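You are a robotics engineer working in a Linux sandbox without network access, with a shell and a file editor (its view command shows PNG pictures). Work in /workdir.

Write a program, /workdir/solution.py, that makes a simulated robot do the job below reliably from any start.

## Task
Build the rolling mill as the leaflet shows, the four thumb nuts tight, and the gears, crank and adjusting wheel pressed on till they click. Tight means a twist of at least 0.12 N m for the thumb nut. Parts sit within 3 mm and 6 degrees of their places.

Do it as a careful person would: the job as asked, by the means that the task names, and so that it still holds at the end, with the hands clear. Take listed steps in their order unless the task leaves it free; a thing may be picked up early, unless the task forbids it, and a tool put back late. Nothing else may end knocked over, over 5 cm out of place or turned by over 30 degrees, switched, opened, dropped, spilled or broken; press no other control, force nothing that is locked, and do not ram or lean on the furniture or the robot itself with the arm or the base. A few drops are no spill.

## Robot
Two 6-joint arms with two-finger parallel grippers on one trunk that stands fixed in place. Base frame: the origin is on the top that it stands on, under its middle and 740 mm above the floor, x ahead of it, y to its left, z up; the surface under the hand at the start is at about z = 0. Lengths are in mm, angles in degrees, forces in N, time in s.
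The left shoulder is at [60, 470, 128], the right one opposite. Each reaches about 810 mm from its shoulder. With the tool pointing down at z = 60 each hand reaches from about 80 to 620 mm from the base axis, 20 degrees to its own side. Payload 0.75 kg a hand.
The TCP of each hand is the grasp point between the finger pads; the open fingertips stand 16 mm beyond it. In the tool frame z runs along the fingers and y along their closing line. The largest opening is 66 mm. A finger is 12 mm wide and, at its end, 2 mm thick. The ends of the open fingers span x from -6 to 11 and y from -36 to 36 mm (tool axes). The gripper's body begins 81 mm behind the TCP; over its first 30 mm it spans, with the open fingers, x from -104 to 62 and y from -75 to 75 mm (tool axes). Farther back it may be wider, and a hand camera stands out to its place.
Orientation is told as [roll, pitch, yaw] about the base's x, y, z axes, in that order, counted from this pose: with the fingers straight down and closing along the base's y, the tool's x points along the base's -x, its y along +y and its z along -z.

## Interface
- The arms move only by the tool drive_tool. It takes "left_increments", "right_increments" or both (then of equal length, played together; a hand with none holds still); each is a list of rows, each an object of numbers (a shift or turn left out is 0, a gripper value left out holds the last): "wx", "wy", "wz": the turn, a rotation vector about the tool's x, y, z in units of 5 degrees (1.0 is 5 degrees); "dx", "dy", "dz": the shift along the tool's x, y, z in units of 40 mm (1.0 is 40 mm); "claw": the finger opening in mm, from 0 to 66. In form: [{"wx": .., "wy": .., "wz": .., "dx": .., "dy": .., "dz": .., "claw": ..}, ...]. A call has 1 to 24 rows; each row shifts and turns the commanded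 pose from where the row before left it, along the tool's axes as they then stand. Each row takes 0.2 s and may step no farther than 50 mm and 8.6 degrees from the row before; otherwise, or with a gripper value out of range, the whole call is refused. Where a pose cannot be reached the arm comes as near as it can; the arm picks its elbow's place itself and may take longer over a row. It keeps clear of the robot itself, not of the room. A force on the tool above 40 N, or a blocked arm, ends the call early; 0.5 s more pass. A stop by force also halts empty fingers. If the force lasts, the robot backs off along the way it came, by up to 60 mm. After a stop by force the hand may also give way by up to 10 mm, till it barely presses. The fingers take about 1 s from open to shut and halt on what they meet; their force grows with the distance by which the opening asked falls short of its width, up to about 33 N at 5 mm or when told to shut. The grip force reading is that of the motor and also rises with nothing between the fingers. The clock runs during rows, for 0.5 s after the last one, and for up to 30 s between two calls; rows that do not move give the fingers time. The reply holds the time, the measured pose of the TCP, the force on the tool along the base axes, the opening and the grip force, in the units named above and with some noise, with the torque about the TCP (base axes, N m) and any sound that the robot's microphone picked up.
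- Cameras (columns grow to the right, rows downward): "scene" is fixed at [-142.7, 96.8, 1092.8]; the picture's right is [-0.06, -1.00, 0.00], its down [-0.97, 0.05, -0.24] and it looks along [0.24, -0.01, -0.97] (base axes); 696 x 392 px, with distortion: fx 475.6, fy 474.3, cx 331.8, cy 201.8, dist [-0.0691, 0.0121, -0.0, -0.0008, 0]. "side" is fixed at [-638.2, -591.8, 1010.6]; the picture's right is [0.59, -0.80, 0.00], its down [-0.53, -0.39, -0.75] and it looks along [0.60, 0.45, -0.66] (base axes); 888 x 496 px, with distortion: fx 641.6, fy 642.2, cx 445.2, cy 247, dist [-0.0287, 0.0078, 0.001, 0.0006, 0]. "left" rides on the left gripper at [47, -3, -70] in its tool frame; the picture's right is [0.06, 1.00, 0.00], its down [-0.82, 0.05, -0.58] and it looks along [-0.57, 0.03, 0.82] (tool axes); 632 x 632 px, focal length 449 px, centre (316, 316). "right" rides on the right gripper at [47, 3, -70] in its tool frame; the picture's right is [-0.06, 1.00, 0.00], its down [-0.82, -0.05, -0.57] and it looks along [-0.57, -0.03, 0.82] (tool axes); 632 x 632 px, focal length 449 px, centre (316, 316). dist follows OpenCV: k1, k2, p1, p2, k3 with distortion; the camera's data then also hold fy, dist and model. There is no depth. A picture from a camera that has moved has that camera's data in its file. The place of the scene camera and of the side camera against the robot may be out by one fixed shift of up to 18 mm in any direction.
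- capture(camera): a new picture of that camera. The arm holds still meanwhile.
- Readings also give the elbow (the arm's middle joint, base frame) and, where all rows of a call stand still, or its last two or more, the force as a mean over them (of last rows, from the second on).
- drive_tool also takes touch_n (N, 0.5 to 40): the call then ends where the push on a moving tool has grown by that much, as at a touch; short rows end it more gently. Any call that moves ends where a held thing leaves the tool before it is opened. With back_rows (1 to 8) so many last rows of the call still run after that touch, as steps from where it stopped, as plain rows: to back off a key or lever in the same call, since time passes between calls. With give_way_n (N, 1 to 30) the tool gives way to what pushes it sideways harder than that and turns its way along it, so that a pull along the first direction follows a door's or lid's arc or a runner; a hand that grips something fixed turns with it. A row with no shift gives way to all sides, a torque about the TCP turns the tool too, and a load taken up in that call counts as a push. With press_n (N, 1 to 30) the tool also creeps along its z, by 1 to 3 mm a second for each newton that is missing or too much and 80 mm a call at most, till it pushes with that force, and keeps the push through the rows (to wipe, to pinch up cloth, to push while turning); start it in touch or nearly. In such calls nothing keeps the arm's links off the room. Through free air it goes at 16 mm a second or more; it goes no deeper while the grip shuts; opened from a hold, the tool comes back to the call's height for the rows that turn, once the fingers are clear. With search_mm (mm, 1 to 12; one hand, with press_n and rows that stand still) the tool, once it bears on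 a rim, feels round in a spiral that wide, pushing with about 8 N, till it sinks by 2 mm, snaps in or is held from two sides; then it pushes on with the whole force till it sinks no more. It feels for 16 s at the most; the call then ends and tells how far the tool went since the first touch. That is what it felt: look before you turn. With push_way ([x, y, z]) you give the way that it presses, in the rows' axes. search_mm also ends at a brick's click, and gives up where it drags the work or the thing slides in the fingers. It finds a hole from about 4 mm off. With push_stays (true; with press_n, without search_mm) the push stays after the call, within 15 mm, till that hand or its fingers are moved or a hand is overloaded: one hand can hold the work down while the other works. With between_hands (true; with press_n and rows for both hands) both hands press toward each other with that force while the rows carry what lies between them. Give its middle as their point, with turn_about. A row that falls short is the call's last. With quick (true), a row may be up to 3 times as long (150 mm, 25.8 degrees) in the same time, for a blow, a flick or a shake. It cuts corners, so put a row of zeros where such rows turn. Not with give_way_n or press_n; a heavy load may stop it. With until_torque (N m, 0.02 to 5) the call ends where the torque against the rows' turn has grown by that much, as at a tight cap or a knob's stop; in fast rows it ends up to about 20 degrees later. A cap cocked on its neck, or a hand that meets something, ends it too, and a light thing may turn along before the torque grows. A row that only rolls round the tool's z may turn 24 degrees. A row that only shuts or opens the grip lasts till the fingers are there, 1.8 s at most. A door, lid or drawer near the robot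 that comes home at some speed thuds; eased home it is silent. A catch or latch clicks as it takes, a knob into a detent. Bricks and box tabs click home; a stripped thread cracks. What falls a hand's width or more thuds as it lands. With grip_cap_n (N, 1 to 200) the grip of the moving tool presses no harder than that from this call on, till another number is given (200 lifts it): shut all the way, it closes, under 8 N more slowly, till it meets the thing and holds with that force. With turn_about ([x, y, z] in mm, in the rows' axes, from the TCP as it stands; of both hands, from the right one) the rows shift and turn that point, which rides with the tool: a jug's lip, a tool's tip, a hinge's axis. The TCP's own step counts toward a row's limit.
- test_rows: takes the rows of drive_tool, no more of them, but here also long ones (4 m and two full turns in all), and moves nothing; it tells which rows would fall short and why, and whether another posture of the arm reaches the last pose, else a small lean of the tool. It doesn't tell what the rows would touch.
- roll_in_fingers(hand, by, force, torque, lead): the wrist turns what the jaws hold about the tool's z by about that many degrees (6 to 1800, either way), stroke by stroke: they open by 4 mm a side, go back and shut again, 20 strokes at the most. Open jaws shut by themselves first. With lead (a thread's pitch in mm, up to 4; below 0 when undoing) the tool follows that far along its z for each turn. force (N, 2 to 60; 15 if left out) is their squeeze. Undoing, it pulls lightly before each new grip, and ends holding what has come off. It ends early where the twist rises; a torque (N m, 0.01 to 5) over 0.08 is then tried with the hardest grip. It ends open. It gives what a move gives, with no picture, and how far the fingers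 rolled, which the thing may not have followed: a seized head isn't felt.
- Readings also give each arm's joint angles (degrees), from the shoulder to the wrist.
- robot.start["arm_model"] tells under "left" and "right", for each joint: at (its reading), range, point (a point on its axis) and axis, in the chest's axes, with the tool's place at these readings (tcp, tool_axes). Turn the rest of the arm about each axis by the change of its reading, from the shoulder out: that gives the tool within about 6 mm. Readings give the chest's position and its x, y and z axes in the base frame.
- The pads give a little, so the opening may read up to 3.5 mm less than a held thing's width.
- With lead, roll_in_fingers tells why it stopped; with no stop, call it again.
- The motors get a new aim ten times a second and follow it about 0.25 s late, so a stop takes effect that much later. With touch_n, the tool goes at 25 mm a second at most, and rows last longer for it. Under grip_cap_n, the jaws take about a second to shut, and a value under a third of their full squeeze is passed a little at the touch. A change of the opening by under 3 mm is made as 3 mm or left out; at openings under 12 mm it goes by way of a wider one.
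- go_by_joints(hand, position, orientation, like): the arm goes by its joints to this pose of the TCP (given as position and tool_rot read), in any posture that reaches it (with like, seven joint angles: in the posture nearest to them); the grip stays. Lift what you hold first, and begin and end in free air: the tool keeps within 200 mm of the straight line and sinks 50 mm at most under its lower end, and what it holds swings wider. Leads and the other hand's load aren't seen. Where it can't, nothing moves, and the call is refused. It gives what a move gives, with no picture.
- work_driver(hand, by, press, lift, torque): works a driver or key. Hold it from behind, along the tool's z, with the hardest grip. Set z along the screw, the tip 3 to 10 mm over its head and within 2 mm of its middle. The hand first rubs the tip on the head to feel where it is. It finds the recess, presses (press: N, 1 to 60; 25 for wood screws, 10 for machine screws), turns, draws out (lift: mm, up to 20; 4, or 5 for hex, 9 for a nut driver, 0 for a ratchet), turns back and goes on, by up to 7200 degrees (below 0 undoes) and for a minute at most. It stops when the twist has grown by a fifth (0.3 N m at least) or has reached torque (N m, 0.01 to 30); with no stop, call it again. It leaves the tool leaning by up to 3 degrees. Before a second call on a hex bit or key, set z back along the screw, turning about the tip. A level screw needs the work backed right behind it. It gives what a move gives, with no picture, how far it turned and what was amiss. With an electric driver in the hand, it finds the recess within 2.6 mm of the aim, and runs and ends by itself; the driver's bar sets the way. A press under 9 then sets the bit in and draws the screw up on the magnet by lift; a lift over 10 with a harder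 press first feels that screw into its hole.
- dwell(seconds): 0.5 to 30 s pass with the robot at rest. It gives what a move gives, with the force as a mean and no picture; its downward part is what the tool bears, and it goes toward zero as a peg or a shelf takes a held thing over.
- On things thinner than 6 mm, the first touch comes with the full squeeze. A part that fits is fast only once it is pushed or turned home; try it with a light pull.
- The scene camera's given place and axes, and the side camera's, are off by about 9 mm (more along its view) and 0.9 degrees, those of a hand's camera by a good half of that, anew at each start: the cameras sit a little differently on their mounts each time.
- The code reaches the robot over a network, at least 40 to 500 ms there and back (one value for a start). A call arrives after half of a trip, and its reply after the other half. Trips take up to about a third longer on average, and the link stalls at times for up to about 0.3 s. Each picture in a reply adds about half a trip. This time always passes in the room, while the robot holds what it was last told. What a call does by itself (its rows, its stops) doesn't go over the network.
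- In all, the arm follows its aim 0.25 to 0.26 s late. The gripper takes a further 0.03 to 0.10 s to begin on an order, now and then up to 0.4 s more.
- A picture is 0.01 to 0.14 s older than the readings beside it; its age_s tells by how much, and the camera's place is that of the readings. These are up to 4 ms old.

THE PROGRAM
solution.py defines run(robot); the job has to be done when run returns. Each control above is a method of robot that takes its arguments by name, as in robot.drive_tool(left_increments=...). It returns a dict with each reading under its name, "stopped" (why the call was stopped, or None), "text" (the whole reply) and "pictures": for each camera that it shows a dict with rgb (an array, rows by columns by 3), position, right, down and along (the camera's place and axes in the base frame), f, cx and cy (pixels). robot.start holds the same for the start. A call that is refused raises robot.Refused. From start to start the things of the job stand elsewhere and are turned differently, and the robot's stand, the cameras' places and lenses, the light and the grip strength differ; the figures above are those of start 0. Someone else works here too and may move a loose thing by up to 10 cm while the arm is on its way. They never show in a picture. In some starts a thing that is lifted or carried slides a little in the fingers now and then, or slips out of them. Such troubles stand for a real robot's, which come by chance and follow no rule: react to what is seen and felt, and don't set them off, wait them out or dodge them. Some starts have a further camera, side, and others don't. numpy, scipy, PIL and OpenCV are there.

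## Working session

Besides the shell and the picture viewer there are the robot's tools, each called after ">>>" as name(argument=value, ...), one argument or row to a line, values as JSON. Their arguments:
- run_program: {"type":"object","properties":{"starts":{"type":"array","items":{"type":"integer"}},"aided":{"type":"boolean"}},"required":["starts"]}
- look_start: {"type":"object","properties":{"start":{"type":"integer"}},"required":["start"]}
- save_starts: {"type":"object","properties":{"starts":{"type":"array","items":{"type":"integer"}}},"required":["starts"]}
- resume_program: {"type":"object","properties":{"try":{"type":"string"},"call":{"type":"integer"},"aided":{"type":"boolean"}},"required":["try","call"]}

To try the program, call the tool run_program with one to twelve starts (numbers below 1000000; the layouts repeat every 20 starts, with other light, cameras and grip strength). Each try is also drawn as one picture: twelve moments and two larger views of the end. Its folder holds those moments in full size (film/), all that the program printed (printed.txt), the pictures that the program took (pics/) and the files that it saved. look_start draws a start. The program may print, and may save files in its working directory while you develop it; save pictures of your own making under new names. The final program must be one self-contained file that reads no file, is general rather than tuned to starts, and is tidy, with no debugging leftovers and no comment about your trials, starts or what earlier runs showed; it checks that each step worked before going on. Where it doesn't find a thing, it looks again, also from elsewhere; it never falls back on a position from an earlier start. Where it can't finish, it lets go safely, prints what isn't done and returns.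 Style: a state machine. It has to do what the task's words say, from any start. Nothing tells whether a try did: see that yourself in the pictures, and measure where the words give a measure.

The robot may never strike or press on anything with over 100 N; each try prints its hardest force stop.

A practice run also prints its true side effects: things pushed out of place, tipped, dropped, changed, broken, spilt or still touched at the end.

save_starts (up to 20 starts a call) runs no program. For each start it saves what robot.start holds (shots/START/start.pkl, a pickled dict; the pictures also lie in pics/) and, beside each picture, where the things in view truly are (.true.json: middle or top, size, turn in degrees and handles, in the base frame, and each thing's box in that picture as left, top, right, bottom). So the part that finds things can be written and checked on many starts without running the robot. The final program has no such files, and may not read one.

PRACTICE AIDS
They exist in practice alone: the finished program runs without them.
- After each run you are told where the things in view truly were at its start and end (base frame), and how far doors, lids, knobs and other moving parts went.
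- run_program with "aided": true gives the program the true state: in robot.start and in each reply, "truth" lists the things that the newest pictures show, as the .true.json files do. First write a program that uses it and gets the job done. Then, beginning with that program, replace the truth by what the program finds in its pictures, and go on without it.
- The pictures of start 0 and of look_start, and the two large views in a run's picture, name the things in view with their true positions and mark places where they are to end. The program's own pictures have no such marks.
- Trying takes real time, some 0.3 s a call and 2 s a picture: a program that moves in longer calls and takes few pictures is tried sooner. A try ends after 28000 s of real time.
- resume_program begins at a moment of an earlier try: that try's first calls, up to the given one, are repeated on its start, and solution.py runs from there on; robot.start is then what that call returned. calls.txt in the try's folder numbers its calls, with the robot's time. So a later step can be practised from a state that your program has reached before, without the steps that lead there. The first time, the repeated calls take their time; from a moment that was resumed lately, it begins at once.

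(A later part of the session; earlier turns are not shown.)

>>> run_program(
  starts=[105,108,121,130,133,136,122,124,126,127,131,134],
  aided=true,
)

```text
start 105: the program ran to its end; ended at 676 s after 430 calls; force stops 0; side effects: none; picture: runs/039_start105/film.png
truly, at the start (base frame, mm): mill frame middle [154.0, 26.0, 73.0], turned -107.0 degrees; bottom bearing middle [61.0, 273.0, 16.0], turned -76.0 degrees; bottom bearing middle [143.0, 294.0, 16.0], turned -76.0 degrees; spacer bearing middle [73.0, 223.0, 23.0], turned -76.0 degrees; spacer bearing middle [156.0, 243.0, 23.0], turned -76.0 degrees; pressure block middle [86.0, 172.0, 17.0], turned -76.0 degrees; pressure block middle [168.0, 193.0, 17.0], turned -76.0 degrees; plain roller middle [203.0, -227.0, 22.0], turned 8.0 degrees; grooved roller middle [266.0, -210.0, 22.0], turned 8.0 degrees; yoke middle [235.0, 263.0, 22.0], turned -76.0 degrees; thumb nut middle [10.0, -169.0, 13.0], turned -82.0 degrees; thumb nut middle [17.0, -221.0, 13.0], turned -82.0 degrees; thumb nut middle [24.0, -272.0, 13.0], turned -82.0 degrees; thumb nut middle [31.0, -324.0, 13.0], turned -82.0 degrees; gear middle [126.0, -158.0, 13.0], turned -82.0 degrees; gear middle [135.0, -223.0, 13.0], turned -82.0 degrees
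truly, at the end (base frame, mm): mill frame middle [155.0, 26.0, 73.0], turned -107.0 degrees; bottom bearing middle [166.0, 65.0, 60.0], turned -107.0 degrees; bottom bearing middle [143.0, -12.0, 60.0], turned -106.0 degrees; spacer bearing middle [166.0, 65.0, 87.0], turned -107.0 degrees; spacer bearing middle [143.0, -12.0, 87.0], turned -107.0 degrees; pressure block middle [86.0, 172.0, 17.0], turned -76.0 degrees; pressure block middle [168.0, 193.0, 17.0], turned -76.0 degrees; plain roller middle [151.0, 13.0, 70.0], turned -17.0 degrees; grooved roller middle [153.0, 20.0, 103.0], turned -17.0 degrees; yoke middle [235.0, 263.0, 22.0], turned -76.0 degrees; thumb nut middle [10.0, -169.0, 13.0], turned -82.0 degrees; thumb nut middle [17.0, -221.0, 13.0], turned -82.0 degrees; thumb nut middle [24.0, -272.0, 13.0], turned -82.0 degrees; thumb nut middle [31.0, -324.0, 13.0], turned -82.0 degrees; gear middle [126.0, -158.0, 13.0], turned -82.0 degrees; gear middle [139.0, -28.0, 70.0], turned 163.0 degrees
The rolling mill is built.
real 1390 s, 430 calls

start 108: the program ran to its end; ended at 581 s after 364 calls; force stops 0; side effects: none; picture: runs/039_start108/film.png
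truly, at the start (base frame, mm): mill frame middle [173.0, 8.0, 73.0], turned -94.0 degrees; bottom bearing middle [84.0, 275.0, 16.0], turned -80.0 degrees; bottom bearing middle [168.0, 291.0, 16.0], turned -80.0 degrees; spacer bearing middle [94.0, 224.0, 23.0], turned -80.0 degrees; spacer bearing middle [177.0, 240.0, 23.0], turned -80.0 degrees; pressure block middle [103.0, 173.0, 17.0], turned -80.0 degrees; pressure block middle [187.0, 189.0, 17.0], turned -80.0 degrees; plain roller middle [216.0, -234.0, 22.0], turned 3.0 degrees; grooved roller middle [280.0, -222.0, 22.0], turned 3.0 degrees; yoke middle [257.0, 254.0, 22.0], turned -80.0 degrees; thumb nut middle [29.0, -160.0, 13.0], turned -87.0 degrees; thumb nut middle [31.0, -212.0, 13.0], turned -87.0 degrees; thumb nut middle [34.0, -264.0, 13.0], turned -87.0 degrees; thumb nut middle [37.0, -316.0, 13.0], turned -87.0 degrees; gear middle [145.0, -158.0, 13.0], turned -87.0 degrees; gear middle [148.0, -224.0, 13.0], turned -87.0 degrees
truly, at the end (base frame, mm): mill frame middle [173.0, 9.0, 73.0], turned -94.0 degrees; bottom bearing middle [176.0, 49.0, 60.0], turned -94.0 degrees; bottom bearing middle [171.0, -31.0, 60.0], turned -94.0 degrees; spacer bearing middle [176.0, 49.0, 87.0], turned -94.0 degrees; spacer bearing middle [170.0, -31.0, 87.0], turned -94.0 degrees; pressure block middle [103.0, 173.0, 17.0], turned -80.0 degrees; pressure block middle [187.0, 189.0, 17.0], turned -80.0 degrees; plain roller middle [173.0, -5.0, 70.0], turned -4.0 degrees; grooved roller middle [280.0, -222.0, 22.0], turned 3.0 degrees; yoke middle [257.0, 254.0, 22.0], turned -80.0 degrees; thumb nut middle [29.0, -160.0, 13.0], turned -87.0 degrees; thumb nut middle [31.0, -212.0, 13.0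], turned -87.0 degrees; thumb nut middle [34.0, -264.0, 13.0], turned -87.0 degrees; thumb nut middle [37.0, -316.0, 13.0], turned -87.0 degrees; gear middle [145.0, -158.0, 13.0], turned -87.0 degrees; gear middle [170.0, -48.0, 70.0], turned 176.0 degrees
The rolling mill is built.
real 1069 s, 364 calls

start 121: the program ran to its end; ended at 582 s after 388 calls; force stops 0; side effects: none; picture: runs/039_start121/film.png
truly, at the start (base frame, mm): mill frame middle [203.0, 16.0, 73.0], turned -117.0 degrees; bottom bearing middle [55.0, 284.0, 16.0], turned -82.0 degrees; bottom bearing middle [139.0, 296.0, 16.0], turned -82.0 degrees; spacer bearing middle [62.0, 232.0, 23.0], turned -82.0 degrees; spacer bearing middle [146.0, 244.0, 23.0], turned -82.0 degrees; pressure block middle [70.0, 181.0, 17.0], turned -82.0 degrees; pressure block middle [154.0, 193.0, 17.0], turned -82.0 degrees; plain roller middle [213.0, -228.0, 22.0], turned 1.0 degrees; grooved roller middle [278.0, -218.0, 22.0], turned 1.0 degrees; yoke middle [227.0, 256.0, 22.0], turned -82.0 degrees; thumb nut middle [29.0, -148.0, 13.0], turned -89.0 degrees; thumb nut middle [30.0, -200.0, 13.0], turned -89.0 degrees; thumb nut middle [31.0, -252.0, 13.0], turned -89.0 degrees; thumb nut middle [32.0, -304.0, 13.0], turned -89.0 degrees; gear middle [145.0, -150.0, 13.0], turned -89.0 degrees; gear middle [146.0, -216.0, 13.0], turned -89.0 degrees
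truly, at the end (base frame, mm): mill frame middle [203.0, 17.0, 73.0], turned -117.0 degrees; bottom bearing middle [222.0, 53.0, 60.0], turned -117.0 degrees; bottom bearing middle [185.0, -19.0, 60.0], turned -117.0 degrees; spacer bearing middle [222.0, 53.0, 87.0], turned -117.0 degrees; spacer bearing middle [185.0, -18.0, 87.0], turned -117.0 degrees; pressure block middle [70.0, 181.0, 17.0], turned -82.0 degrees; pressure block middle [154.0, 193.0, 17.0], turned -82.0 degrees; plain roller middle [197.0, 5.0, 70.0], turned -27.0 degrees; grooved roller middle [278.0, -218.0, 22.0], turned 1.0 degrees; yoke middle [227.0, 256.0, 22.0], turned -82.0 degrees; thumb nut middle [29.0, -148.0, 13.0], turned -89.0 degrees; thumb nut middle [30.0, -200.0, 13.0], turned -89.0 degrees; thumb nut middle [31.0, -252.0, 13.0], turned -89.0 degrees; thumb nut middle [32.0, -304.0, 13.0], turned -89.0 degrees; gear middle [145.0, -150.0, 13.0], turned -89.0 degrees; gear middle [177.0, -34.0, 70.0], turned 152.0 degrees
Setback in gauge: the bottom bearing is held up on its way in
The rolling mill is built.
real 1053 s, 388 calls

start 130: the program ran to its end; ended at 700 s after 436 calls; force stops 0; side effects: none; picture: runs/039_start130/film.png
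truly, at the start (base frame, mm): mill frame middle [153.0, 26.0, 73.0], turned -76.0 degrees; bottom bearing middle [67.0, 290.0, 16.0], turned -90.0 degrees; bottom bearing middle [152.0, 290.0, 16.0], turned -90.0 degrees; spacer bearing middle [67.0, 238.0, 23.0], turned -90.0 degrees; spacer bearing middle [152.0, 238.0, 23.0], turned -90.0 degrees; pressure block middle [67.0, 186.0, 17.0], turned -90.0 degrees; pressure block middle [152.0, 186.0, 17.0], turned -90.0 degrees; plain roller middle [197.0, -262.0, 22.0], turned -3.0 degrees; grooved roller middle [262.0, -257.0, 22.0], turned -3.0 degrees; yoke middle [233.0, 238.0, 22.0], turned -90.0 degrees; thumb nut middle [19.0, -168.0, 13.0], turned -93.0 degrees; thumb nut middle [16.0, -220.0, 13.0], turned -93.0 degrees; thumb nut middle [13.0, -272.0, 13.0], turned -93.0 degrees; thumb nut middle [10.0, -324.0, 13.0], turned -93.0 degrees; gear middle [135.0, -179.0, 13.0], turned -93.0 degrees; gear middle [131.0, -245.0, 13.0], turned -93.0 degrees
truly, at the end (base frame, mm): mill frame middle [153.0, 27.0, 73.0], turned -76.0 degrees; bottom bearing middle [144.0, 66.0, 60.0], turned -76.0 degrees; bottom bearing middle [163.0, -12.0, 60.0], turned -76.0 degrees; spacer bearing middle [144.0, 66.0, 87.0], turned -76.0 degrees; spacer bearing middle [163.0, -12.0, 87.0], turned -76.0 degrees; pressure block middle [67.0, 186.0, 17.0], turned -90.0 degrees; pressure block middle [152.0, 186.0, 17.0], turned -90.0 degrees; plain roller middle [156.0, 13.0, 70.0], turned 14.0 degrees; grooved roller middle [262.0, -257.0, 22.0], turned -3.0 degrees; yoke middle [233.0, 238.0, 22.0], turned -90.0 degrees; thumb nut middle [19.0, -168.0, 13.0], turned -93.0 degrees; thumb nut middle [16.0, -220.0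, 13.0], turned -93.0 degrees; thumb nut middle [13.0, -272.0, 13.0], turned -93.0 degrees; thumb nut middle [10.0, -324.0, 13.0], turned -93.0 degrees; gear middle [135.0, -179.0, 13.0], turned -93.0 degrees; gear middle [167.0, -28.0, 70.0], turned 14.0 degrees
Setback in press: the crank is not seen in the fingers
Setback in align: the crank is not seen in the fingers
Setback in align: the crank is not seen in the fingers
The rolling mill is built.
real 1349 s, 436 calls

start 133: the program ran to its end; ended at 622 s after 369 calls; force stops 0; side effects: none; picture: runs/039_start133/film.png
truly, at the start (base frame, mm): mill frame middle [202.0, 14.0, 73.0], turned -62.0 degrees; bottom bearing middle [76.0, 276.0, 16.0], turned -84.0 degrees; bottom bearing middle [161.0, 285.0, 16.0], turned -84.0 degrees; spacer bearing middle [81.0, 225.0, 23.0], turned -84.0 degrees; spacer bearing middle [166.0, 233.0, 23.0], turned -84.0 degrees; pressure block middle [87.0, 173.0, 17.0], turned -84.0 degrees; pressure block middle [171.0, 181.0, 17.0], turned -84.0 degrees; plain roller middle [198.0, -233.0, 22.0], turned 1.0 degrees; grooved roller middle [263.0, -224.0, 22.0], turned 1.0 degrees; yoke middle [247.0, 241.0, 22.0], turned -84.0 degrees; thumb nut middle [14.0, -152.0, 13.0], turned -89.0 degrees; thumb nut middle [15.0, -204.0, 13.0], turned -89.0 degrees; thumb nut middle [15.0, -256.0, 13.0], turned -89.0 degrees; thumb nut middle [16.0, -308.0, 13.0], turned -89.0 degrees; gear middle [130.0, -155.0, 13.0], turned -89.0 degrees; gear middle [131.0, -221.0, 13.0], turned -89.0 degrees
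truly, at the end (base frame, mm): mill frame middle [202.0, 15.0, 73.0], turned -62.0 degrees; bottom bearing middle [183.0, 51.0, 60.0], turned -62.0 degrees; bottom bearing middle [221.0, -21.0, 60.0], turned -62.0 degrees; spacer bearing middle [221.0, -21.0, 87.0], turned -62.0 degrees; spacer bearing middle [183.0, 51.0, 87.0], turned -62.0 degrees; pressure block middle [87.0, 173.0, 17.0], turned -84.0 degrees; pressure block middle [171.0, 181.0, 17.0], turned -84.0 degrees; plain roller middle [209.0, 3.0, 70.0], turned 28.0 degrees; grooved roller middle [263.0, -224.0, 22.0], turned 1.0 degrees; yoke middle [247.0, 241.0, 22.0], turned -84.0 degrees; thumb nut middle [14.0, -152.0, 13.0], turned -89.0 degrees; thumb nut middle [15.0, -204.0, 13.0], turned -89.0 degrees; thumb nut middle [15.0, -256.0, 13.0], turned -89.0 degrees; thumb nut middle [16.0, -308.0, 13.0], turned -89.0 degrees; gear middle [130.0, -155.0, 13.0], turned -89.0 degrees; gear middle [229.0, -35.0, 70.0], turned 28.0 degrees
Setback in carry: something is in the right hand's way
The rolling mill is built.
real 1150 s, 369 calls

start 136: the program ran to its end; ended at 668 s after 426 calls; force stops 0; side effects: none; picture: runs/039_start136/film.png
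truly, at the start (base frame, mm): mill frame middle [180.0, -2.0, 73.0], turned -64.0 degrees; bottom bearing middle [74.0, 279.0, 16.0], turned -91.0 degrees; bottom bearing middle [159.0, 278.0, 16.0], turned -91.0 degrees; spacer bearing middle [73.0, 227.0, 23.0], turned -91.0 degrees; spacer bearing middle [158.0, 226.0, 23.0], turned -91.0 degrees; pressure block middle [73.0, 175.0, 17.0], turned -91.0 degrees; pressure block middle [158.0, 174.0, 17.0], turned -91.0 degrees; plain roller middle [212.0, -231.0, 22.0], turned 2.0 degrees; grooved roller middle [277.0, -221.0, 22.0], turned 2.0 degrees; yoke middle [239.0, 225.0, 22.0], turned -91.0 degrees; thumb nut middle [27.0, -154.0, 13.0], turned -88.0 degrees; thumb nut middle [28.0, -206.0, 13.0], turned -88.0 degrees; thumb nut middle [30.0, -258.0, 13.0], turned -88.0 degrees; thumb nut middle [31.0, -310.0, 13.0], turned -88.0 degrees; gear middle [143.0, -154.0, 13.0], turned -88.0 degrees; gear middle [145.0, -220.0, 13.0], turned -88.0 degrees
truly, at the end (base frame, mm): mill frame middle [179.0, -2.0, 73.0], turned -64.0 degrees; bottom bearing middle [197.0, -38.0, 60.0], turned -64.0 degrees; bottom bearing middle [162.0, 35.0, 60.0], turned -64.0 degrees; spacer bearing middle [162.0, 35.0, 87.0], turned -64.0 degrees; spacer bearing middle [197.0, -38.0, 87.0], turned -64.0 degrees; pressure block middle [73.0, 174.0, 17.0], turned -91.0 degrees; pressure block middle [158.0, 174.0, 17.0], turned -91.0 degrees; plain roller middle [185.0, -14.0, 70.0], turned 26.0 degrees; grooved roller middle [277.0, -221.0, 22.0], turned 2.0 degrees; yoke middle [239.0, 225.0, 22.0], turned -91.0 degrees; thumb nut middle [27.0, -154.0, 13.0], turned -88.0 degrees; thumb nut middle [28.0, -206.0, 13.0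], turned -88.0 degrees; thumb nut middle [30.0, -258.0, 13.0], turned -88.0 degrees; thumb nut middle [31.0, -310.0, 13.0], turned -88.0 degrees; gear middle [143.0, -154.0, 13.0], turned -88.0 degrees; gear middle [204.0, -53.0, 70.0], turned 26.0 degrees
Setback in gauge: the spacer bearing is held up on its way in
Setback in press: the right arm was stopped: stopped in row 4 (right hand): the held thing left the tool; the commanded pose is now the measured one
The rolling mill is built.
real 1318 s, 426 calls

start 122: the program ran to its end; ended at 1571 s after 354 calls; force stops 0; side effects: none; picture: runs/039_start122/film.png
truly, at the start (base frame, mm): mill frame middle [174.0, 17.0, 73.0], turned -99.0 degrees; bottom bearing middle [90.0, 275.0, 16.0], turned -87.0 degrees; bottom bearing middle [175.0, 280.0, 16.0], turned -87.0 degrees; spacer bearing middle [93.0, 223.0, 23.0], turned -87.0 degrees; spacer bearing middle [178.0, 228.0, 23.0], turned -87.0 degrees; pressure block middle [96.0, 171.0, 17.0], turned -87.0 degrees; pressure block middle [181.0, 176.0, 17.0], turned -87.0 degrees; plain roller middle [210.0, -237.0, 22.0], turned 4.0 degrees; grooved roller middle [274.0, -224.0, 22.0], turned 4.0 degrees; yoke middle [259.0, 232.0, 22.0], turned -87.0 degrees; thumb nut middle [21.0, -168.0, 13.0], turned -86.0 degrees; thumb nut middle [25.0, -220.0, 13.0], turned -86.0 degrees; thumb nut middle [29.0, -271.0, 13.0], turned -86.0 degrees; thumb nut middle [33.0, -323.0, 13.0], turned -86.0 degrees; gear middle [137.0, -163.0, 13.0], turned -86.0 degrees; gear middle [142.0, -229.0, 13.0], turned -86.0 degrees
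truly, at the end (base frame, mm): mill frame middle [174.0, 17.0, 73.0], turned -99.0 degrees; bottom bearing middle [90.0, 275.0, 16.0], turned -87.0 degrees; bottom bearing middle [175.0, 280.0, 16.0], turned -87.0 degrees; spacer bearing middle [93.0, 223.0, 23.0], turned -87.0 degrees; spacer bearing middle [178.0, 228.0, 23.0], turned -87.0 degrees; pressure block middle [96.0, 171.0, 17.0], turned -87.0 degrees; pressure block middle [181.0, 176.0, 17.0], turned -87.0 degrees; plain roller middle [210.0, -237.0, 22.0], turned 4.0 degrees; grooved roller middle [274.0, -224.0, 22.0], turned 4.0 degrees; yoke middle [259.0, 232.0, 22.0], turned -87.0 degrees; thumb nut middle [21.0, -168.0, 13.0], turned -86.0 degrees; thumb nut middle [25.0, -220.0, 13.0], turned -86.0 degrees; thumb nut middle [29.0, -271.0, 13.0], turned -86.0 degrees; thumb nut middle [33.0, -323.0, 13.0], turned -86.0 degrees; gear middle [137.0, -163.0, 13.0], turned -86.0 degrees; gear middle [328.0, -445.0, 16.0], turned -171.0 degrees
Setback in reach: the gear is not where it was
Setback in reach: the gear is not where it was
Setback in reach: the gear is not where it was
Setback in reach: the gear is not where it was
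Setback in reach: the gear is not where it was
Setback in reach: the gear is not where it was
time up
failed gear
The rolling mill is built.
real 2807 s, 354 calls

start 124: the program ran to its end; ended at 640 s after 187 calls; force stops 0; side effects: none; picture: runs/039_start124/film.png
truly, at the start (base frame, mm): mill frame middle [131.0, 22.0, 73.0], turned -70.0 degrees; bottom bearing middle [91.0, 281.0, 16.0], turned -88.0 degrees; bottom bearing middle [176.0, 284.0, 16.0], turned -88.0 degrees; spacer bearing middle [93.0, 229.0, 23.0], turned -88.0 degrees; spacer bearing middle [178.0, 232.0, 23.0], turned -88.0 degrees; pressure block middle [95.0, 177.0, 17.0], turned -88.0 degrees; pressure block middle [180.0, 180.0, 17.0], turned -88.0 degrees; plain roller middle [215.0, -223.0, 22.0], turned 3.0 degrees; grooved roller middle [280.0, -211.0, 22.0], turned 3.0 degrees; yoke middle [259.0, 236.0, 22.0], turned -88.0 degrees; thumb nut middle [28.0, -148.0, 13.0], turned -87.0 degrees; thumb nut middle [31.0, -200.0, 13.0], turned -87.0 degrees; thumb nut middle [33.0, -252.0, 13.0], turned -87.0 degrees; thumb nut middle [36.0, -304.0, 13.0], turned -87.0 degrees; gear middle [144.0, -147.0, 13.0], turned -87.0 degrees; gear middle [148.0, -213.0, 13.0], turned -87.0 degrees
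truly, at the end (base frame, mm): mill frame middle [131.0, 22.0, 73.0], turned -70.0 degrees; bottom bearing middle [91.0, 281.0, 16.0], turned -88.0 degrees; bottom bearing middle [176.0, 284.0, 16.0], turned -88.0 degrees; spacer bearing middle [93.0, 229.0, 23.0], turned -88.0 degrees; spacer bearing middle [178.0, 232.0, 23.0], turned -88.0 degrees; pressure block middle [95.0, 177.0, 17.0], turned -88.0 degrees; pressure block middle [180.0, 180.0, 17.0], turned -88.0 degrees; plain roller middle [215.0, -222.0, 22.0], turned 3.0 degrees; grooved roller middle [280.0, -211.0, 22.0], turned 3.0 degrees; yoke middle [259.0, 236.0, 22.0], turned -88.0 degrees; thumb nut middle [28.0, -148.0, 13.0], turned -87.0 degrees; thumb nut middle [31.0, -200.0, 13.0], turned -87.0 degrees; thumb nut middle [33.0, -252.0, 13.0], turned -87.0 degrees; thumb nut middle [36.0, -304.0, 13.0], turned -87.0 degrees; gear middle [144.0, -147.0, 13.0], turned -87.0 degrees; gear middle [148.0, -213.0, 13.0], turned -87.0 degrees
Setback in grasp: the adjusting wheel is not between the fingers
Setback in grasp: the adjusting wheel is not between the fingers
Setback in grasp: the adjusting wheel is not between the fingers
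Setback in reach: something is in the right hand's way
Setback in reach: the adjusting wheel is not where it was
Setback in grasp: the adjusting wheel is not between the fingers
Setback in search: the right arm finds no free way
Setback in reach: something is in the right hand's way
Not done: adjusting wheel
failed adjusting wheel
The rolling mill is built.
real 1244 s, 187 calls

start 126: the program ran to its end; ended at 1303 s after 289 calls; force stops 0; side effects: none; picture: runs/039_start126/film.png
truly, at the start (base frame, mm): mill frame middle [169.0, -1.0, 73.0], turned -61.0 degrees; bottom bearing middle [69.0, 294.0, 16.0], turned -103.0 degrees; bottom bearing middle [152.0, 275.0, 16.0], turned -103.0 degrees; spacer bearing middle [58.0, 243.0, 23.0], turned -103.0 degrees; spacer bearing middle [141.0, 225.0, 23.0], turned -103.0 degrees; pressure block middle [47.0, 192.0, 17.0], turned -103.0 degrees; pressure block middle [130.0, 174.0, 17.0], turned -103.0 degrees; plain roller middle [216.0, -251.0, 22.0], turned -3.0 degrees; grooved roller middle [282.0, -246.0, 22.0], turned -3.0 degrees; yoke middle [220.0, 207.0, 22.0], turned -103.0 degrees; thumb nut middle [38.0, -158.0, 13.0], turned -93.0 degrees; thumb nut middle [36.0, -210.0, 13.0], turned -93.0 degrees; thumb nut middle [33.0, -262.0, 13.0], turned -93.0 degrees; thumb nut middle [30.0, -314.0, 13.0], turned -93.0 degrees; gear middle [154.0, -169.0, 13.0], turned -93.0 degrees; gear middle [150.0, -234.0, 13.0], turned -93.0 degrees
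truly, at the end (base frame, mm): mill frame middle [169.0, -1.0, 73.0], turned -61.0 degrees; bottom bearing middle [69.0, 294.0, 16.0], turned -103.0 degrees; bottom bearing middle [152.0, 275.0, 16.0], turned -103.0 degrees; spacer bearing middle [58.0, 243.0, 23.0], turned -103.0 degrees; spacer bearing middle [141.0, 225.0, 23.0], turned -103.0 degrees; pressure block middle [47.0, 192.0, 17.0], turned -103.0 degrees; pressure block middle [130.0, 174.0, 17.0], turned -103.0 degrees; plain roller middle [217.0, -251.0, 22.0], turned -3.0 degrees; grooved roller middle [282.0, -246.0, 22.0], turned -3.0 degrees; yoke middle [220.0, 207.0, 22.0], turned -103.0 degrees; thumb nut middle [38.0, -158.0, 13.0], turned -93.0 degrees; thumb nut middle [36.0, -210.0, 13.0], turned -93.0 degrees; thumb nut middle [33.0, -262.0, 13.0], turned -93.0 degrees; thumb nut middle [30.0, -314.0, 13.0], turned -93.0 degrees; gear middle [154.0, -169.0, 13.0], turned -93.0 degrees; gear middle [289.0, -402.0, 7.0], turned 58.0 degrees
Setback in reach: the gear is not where it was
Setback in reach: the gear is not where it was
Setback in reach: the right arm was stopped: out of reach
Setback in reach: the right arm was stopped: out of reach
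Setback in reach: the right arm was stopped: out of reach
Setback in reach: the right arm was stopped: out of reach
Setback in reach: the gear is not where it was
time up
failed gear
The rolling mill is built.
real 2344 s, 289 calls

start 127: the program ran to its end; ended at 1427 s after 281 calls; force stops 0; side effects: none; picture: runs/039_start127/film.png
truly, at the start (base frame, mm): mill frame middle [158.0, 34.0, 73.0], turned -65.0 degrees; bottom bearing middle [79.0, 282.0, 16.0], turned -80.0 degrees; bottom bearing middle [163.0, 297.0, 16.0], turned -80.0 degrees; spacer bearing middle [88.0, 231.0, 23.0], turned -80.0 degrees; spacer bearing middle [172.0, 246.0, 23.0], turned -80.0 degrees; pressure block middle [98.0, 179.0, 17.0], turned -80.0 degrees; pressure block middle [181.0, 195.0, 17.0], turned -80.0 degrees; plain roller middle [191.0, -242.0, 22.0], turned 2.0 degrees; grooved roller middle [256.0, -231.0, 22.0], turned 2.0 degrees; yoke middle [252.0, 260.0, 22.0], turned -80.0 degrees; thumb nut middle [5.0, -166.0, 13.0], turned -88.0 degrees; thumb nut middle [7.0, -218.0, 13.0], turned -88.0 degrees; thumb nut middle [9.0, -270.0, 13.0], turned -88.0 degrees; thumb nut middle [11.0, -322.0, 13.0], turned -88.0 degrees; gear middle [121.0, -165.0, 13.0], turned -88.0 degrees; gear middle [124.0, -231.0, 13.0], turned -88.0 degrees
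truly, at the end (base frame, mm): mill frame middle [158.0, 34.0, 73.0], turned -65.0 degrees; bottom bearing middle [79.0, 282.0, 16.0], turned -80.0 degrees; bottom bearing middle [163.0, 297.0, 16.0], turned -80.0 degrees; spacer bearing middle [88.0, 231.0, 23.0], turned -80.0 degrees; spacer bearing middle [172.0, 246.0, 23.0], turned -80.0 degrees; pressure block middle [98.0, 179.0, 17.0], turned -80.0 degrees; pressure block middle [181.0, 195.0, 17.0], turned -80.0 degrees; plain roller middle [191.0, -242.0, 22.0], turned 2.0 degrees; grooved roller middle [256.0, -231.0, 22.0], turned 2.0 degrees; yoke middle [252.0, 260.0, 22.0], turned -80.0 degrees; thumb nut middle [5.0, -166.0, 13.0], turned -88.0 degrees; thumb nut middle [7.0, -218.0, 13.0], turned -88.0 degrees; thumb nut middle [9.0, -270.0, 13.0], turned -88.0 degrees; thumb nut middle [11.0, -322.0, 13.0], turned -88.0 degrees; gear middle [121.0, -165.0, 13.0], turned -88.0 degrees; gear middle [282.0, -338.0, 20.0], turned 115.0 degrees
Setback in choose: there is no gear within reach
time up
failed gear
The rolling mill is built.
real 2652 s, 281 calls

start 131: the program ran to its end; ended at 1026 s after 274 calls; force stops 0; side effects: none; picture: runs/039_start131/film.png
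truly, at the start (base frame, mm): mill frame middle [158.0, 21.0, 73.0], turned -69.0 degrees; bottom bearing middle [69.0, 273.0, 16.0], turned -77.0 degrees; bottom bearing middle [152.0, 293.0, 16.0], turned -77.0 degrees; spacer bearing middle [81.0, 223.0, 23.0], turned -77.0 degrees; spacer bearing middle [164.0, 242.0, 23.0], turned -77.0 degrees; pressure block middle [93.0, 172.0, 17.0], turned -77.0 degrees; pressure block middle [176.0, 192.0, 17.0], turned -77.0 degrees; plain roller middle [190.0, -248.0, 22.0], turned 3.0 degrees; grooved roller middle [255.0, -235.0, 22.0], turned 3.0 degrees; yoke middle [243.0, 261.0, 22.0], turned -77.0 degrees; thumb nut middle [3.0, -175.0, 13.0], turned -87.0 degrees; thumb nut middle [6.0, -227.0, 13.0], turned -87.0 degrees; thumb nut middle [9.0, -279.0, 13.0], turned -87.0 degrees; thumb nut middle [12.0, -331.0, 13.0], turned -87.0 degrees; gear middle [119.0, -172.0, 13.0], turned -87.0 degrees; gear middle [123.0, -238.0, 13.0], turned -87.0 degrees
truly, at the end (base frame, mm): mill frame middle [158.0, 21.0, 73.0], turned -69.0 degrees; bottom bearing middle [69.0, 273.0, 16.0], turned -77.0 degrees; bottom bearing middle [152.0, 293.0, 16.0], turned -77.0 degrees; spacer bearing middle [81.0, 223.0, 23.0], turned -77.0 degrees; spacer bearing middle [164.0, 242.0, 23.0], turned -77.0 degrees; pressure block middle [93.0, 172.0, 17.0], turned -77.0 degrees; pressure block middle [176.0, 192.0, 17.0], turned -77.0 degrees; plain roller middle [190.0, -248.0, 22.0], turned 3.0 degrees; grooved roller middle [255.0, -235.0, 22.0], turned 3.0 degrees; yoke middle [243.0, 261.0, 22.0], turned -77.0 degrees; thumb nut middle [3.0, -175.0, 13.0], turned -87.0 degrees; thumb nut middle [6.0, -227.0, 13.0],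 turned -87.0 degrees; thumb nut middle [9.0, -279.0, 13.0], turned -87.0 degrees; thumb nut middle [12.0, -331.0, 13.0], turned -87.0 degrees; gear middle [119.0, -172.0, 13.0], turned -87.0 degrees; gear middle [322.0, -452.0, 16.0], turned 69.0 degrees
held adjusting wheel 2 1
Setback in reach: the right arm was stopped: out of reach
Setback in reach: the right arm was stopped: out of reach
Setback in reach: the right arm was stopped: out of reach
Setback in reach: the right arm was stopped: out of reach
Setback in reach: the right arm was stopped: out of reach
Setback in reach: the right arm was stopped: out of reach
Setback in reach: the right arm was stopped: out of reach
Setback in reach: the right arm was stopped: out of reach
Not done: gear
failed gear
The rolling mill is built.
real 1882 s, 274 calls

start 134: the program ran to its end; ended at 368 s after 147 calls; force stops 0; side effects: none; picture: runs/039_start134/film.png
truly, at the start (base frame, mm): mill frame middle [189.0, 14.0, 73.0], turned -68.0 degrees; bottom bearing middle [61.0, 280.0, 16.0], turned -76.0 degrees; bottom bearing middle [143.0, 300.0, 16.0], turned -76.0 degrees; spacer bearing middle [73.0, 229.0, 23.0], turned -76.0 degrees; spacer bearing middle [156.0, 250.0, 23.0], turned -76.0 degrees; pressure block middle [86.0, 179.0, 17.0], turned -76.0 degrees; pressure block middle [168.0, 199.0, 17.0], turned -76.0 degrees; plain roller middle [210.0, -232.0, 22.0], turned -2.0 degrees; grooved roller middle [276.0, -226.0, 22.0], turned -2.0 degrees; yoke middle [234.0, 269.0, 22.0], turned -76.0 degrees; thumb nut middle [30.0, -143.0, 13.0], turned -92.0 degrees; thumb nut middle [29.0, -195.0, 13.0], turned -92.0 degrees; thumb nut middle [27.0, -247.0, 13.0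], turned -92.0 degrees; thumb nut middle [25.0, -299.0, 13.0], turned -92.0 degrees; gear middle [146.0, -151.0, 13.0], turned -92.0 degrees; gear middle [144.0, -217.0, 13.0], turned -92.0 degrees
truly, at the end (base frame, mm): mill frame middle [189.0, 14.0, 73.0], turned -68.0 degrees; bottom bearing middle [61.0, 280.0, 16.0], turned -76.0 degrees; bottom bearing middle [143.0, 300.0, 16.0], turned -76.0 degrees; spacer bearing middle [73.0, 229.0, 23.0], turned -76.0 degrees; spacer bearing middle [156.0, 250.0, 23.0], turned -76.0 degrees; pressure block middle [86.0, 179.0, 17.0], turned -76.0 degrees; pressure block middle [168.0, 199.0, 17.0], turned -76.0 degrees; plain roller middle [210.0, -232.0, 22.0], turned -2.0 degrees; grooved roller middle [276.0, -226.0, 22.0], turned -2.0 degrees; yoke middle [234.0, 269.0, 22.0], turned -76.0 degrees; thumb nut middle [31.0, -143.0, 13.0], turned -92.0 degrees; thumb nut middle [29.0, -195.0, 13.0], turned -92.0 degrees; thumb nut middle [27.0, -247.0, 13.0], turned -92.0 degrees; thumb nut middle [25.0, -299.0, 13.0], turned -92.0 degrees; gear middle [146.0, -151.0, 13.0], turned -92.0 degrees; gear middle [144.0, -217.0, 13.0], turned 131.0 degrees
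held gear 1 1
Setback in grasp: the right arm was stopped: stopped in row 3 (right hand): the held thing left the tool; the commanded pose is now the measured one
held adjusting wheel 2 2
The rolling mill is built.
real 786 s, 147 calls
```

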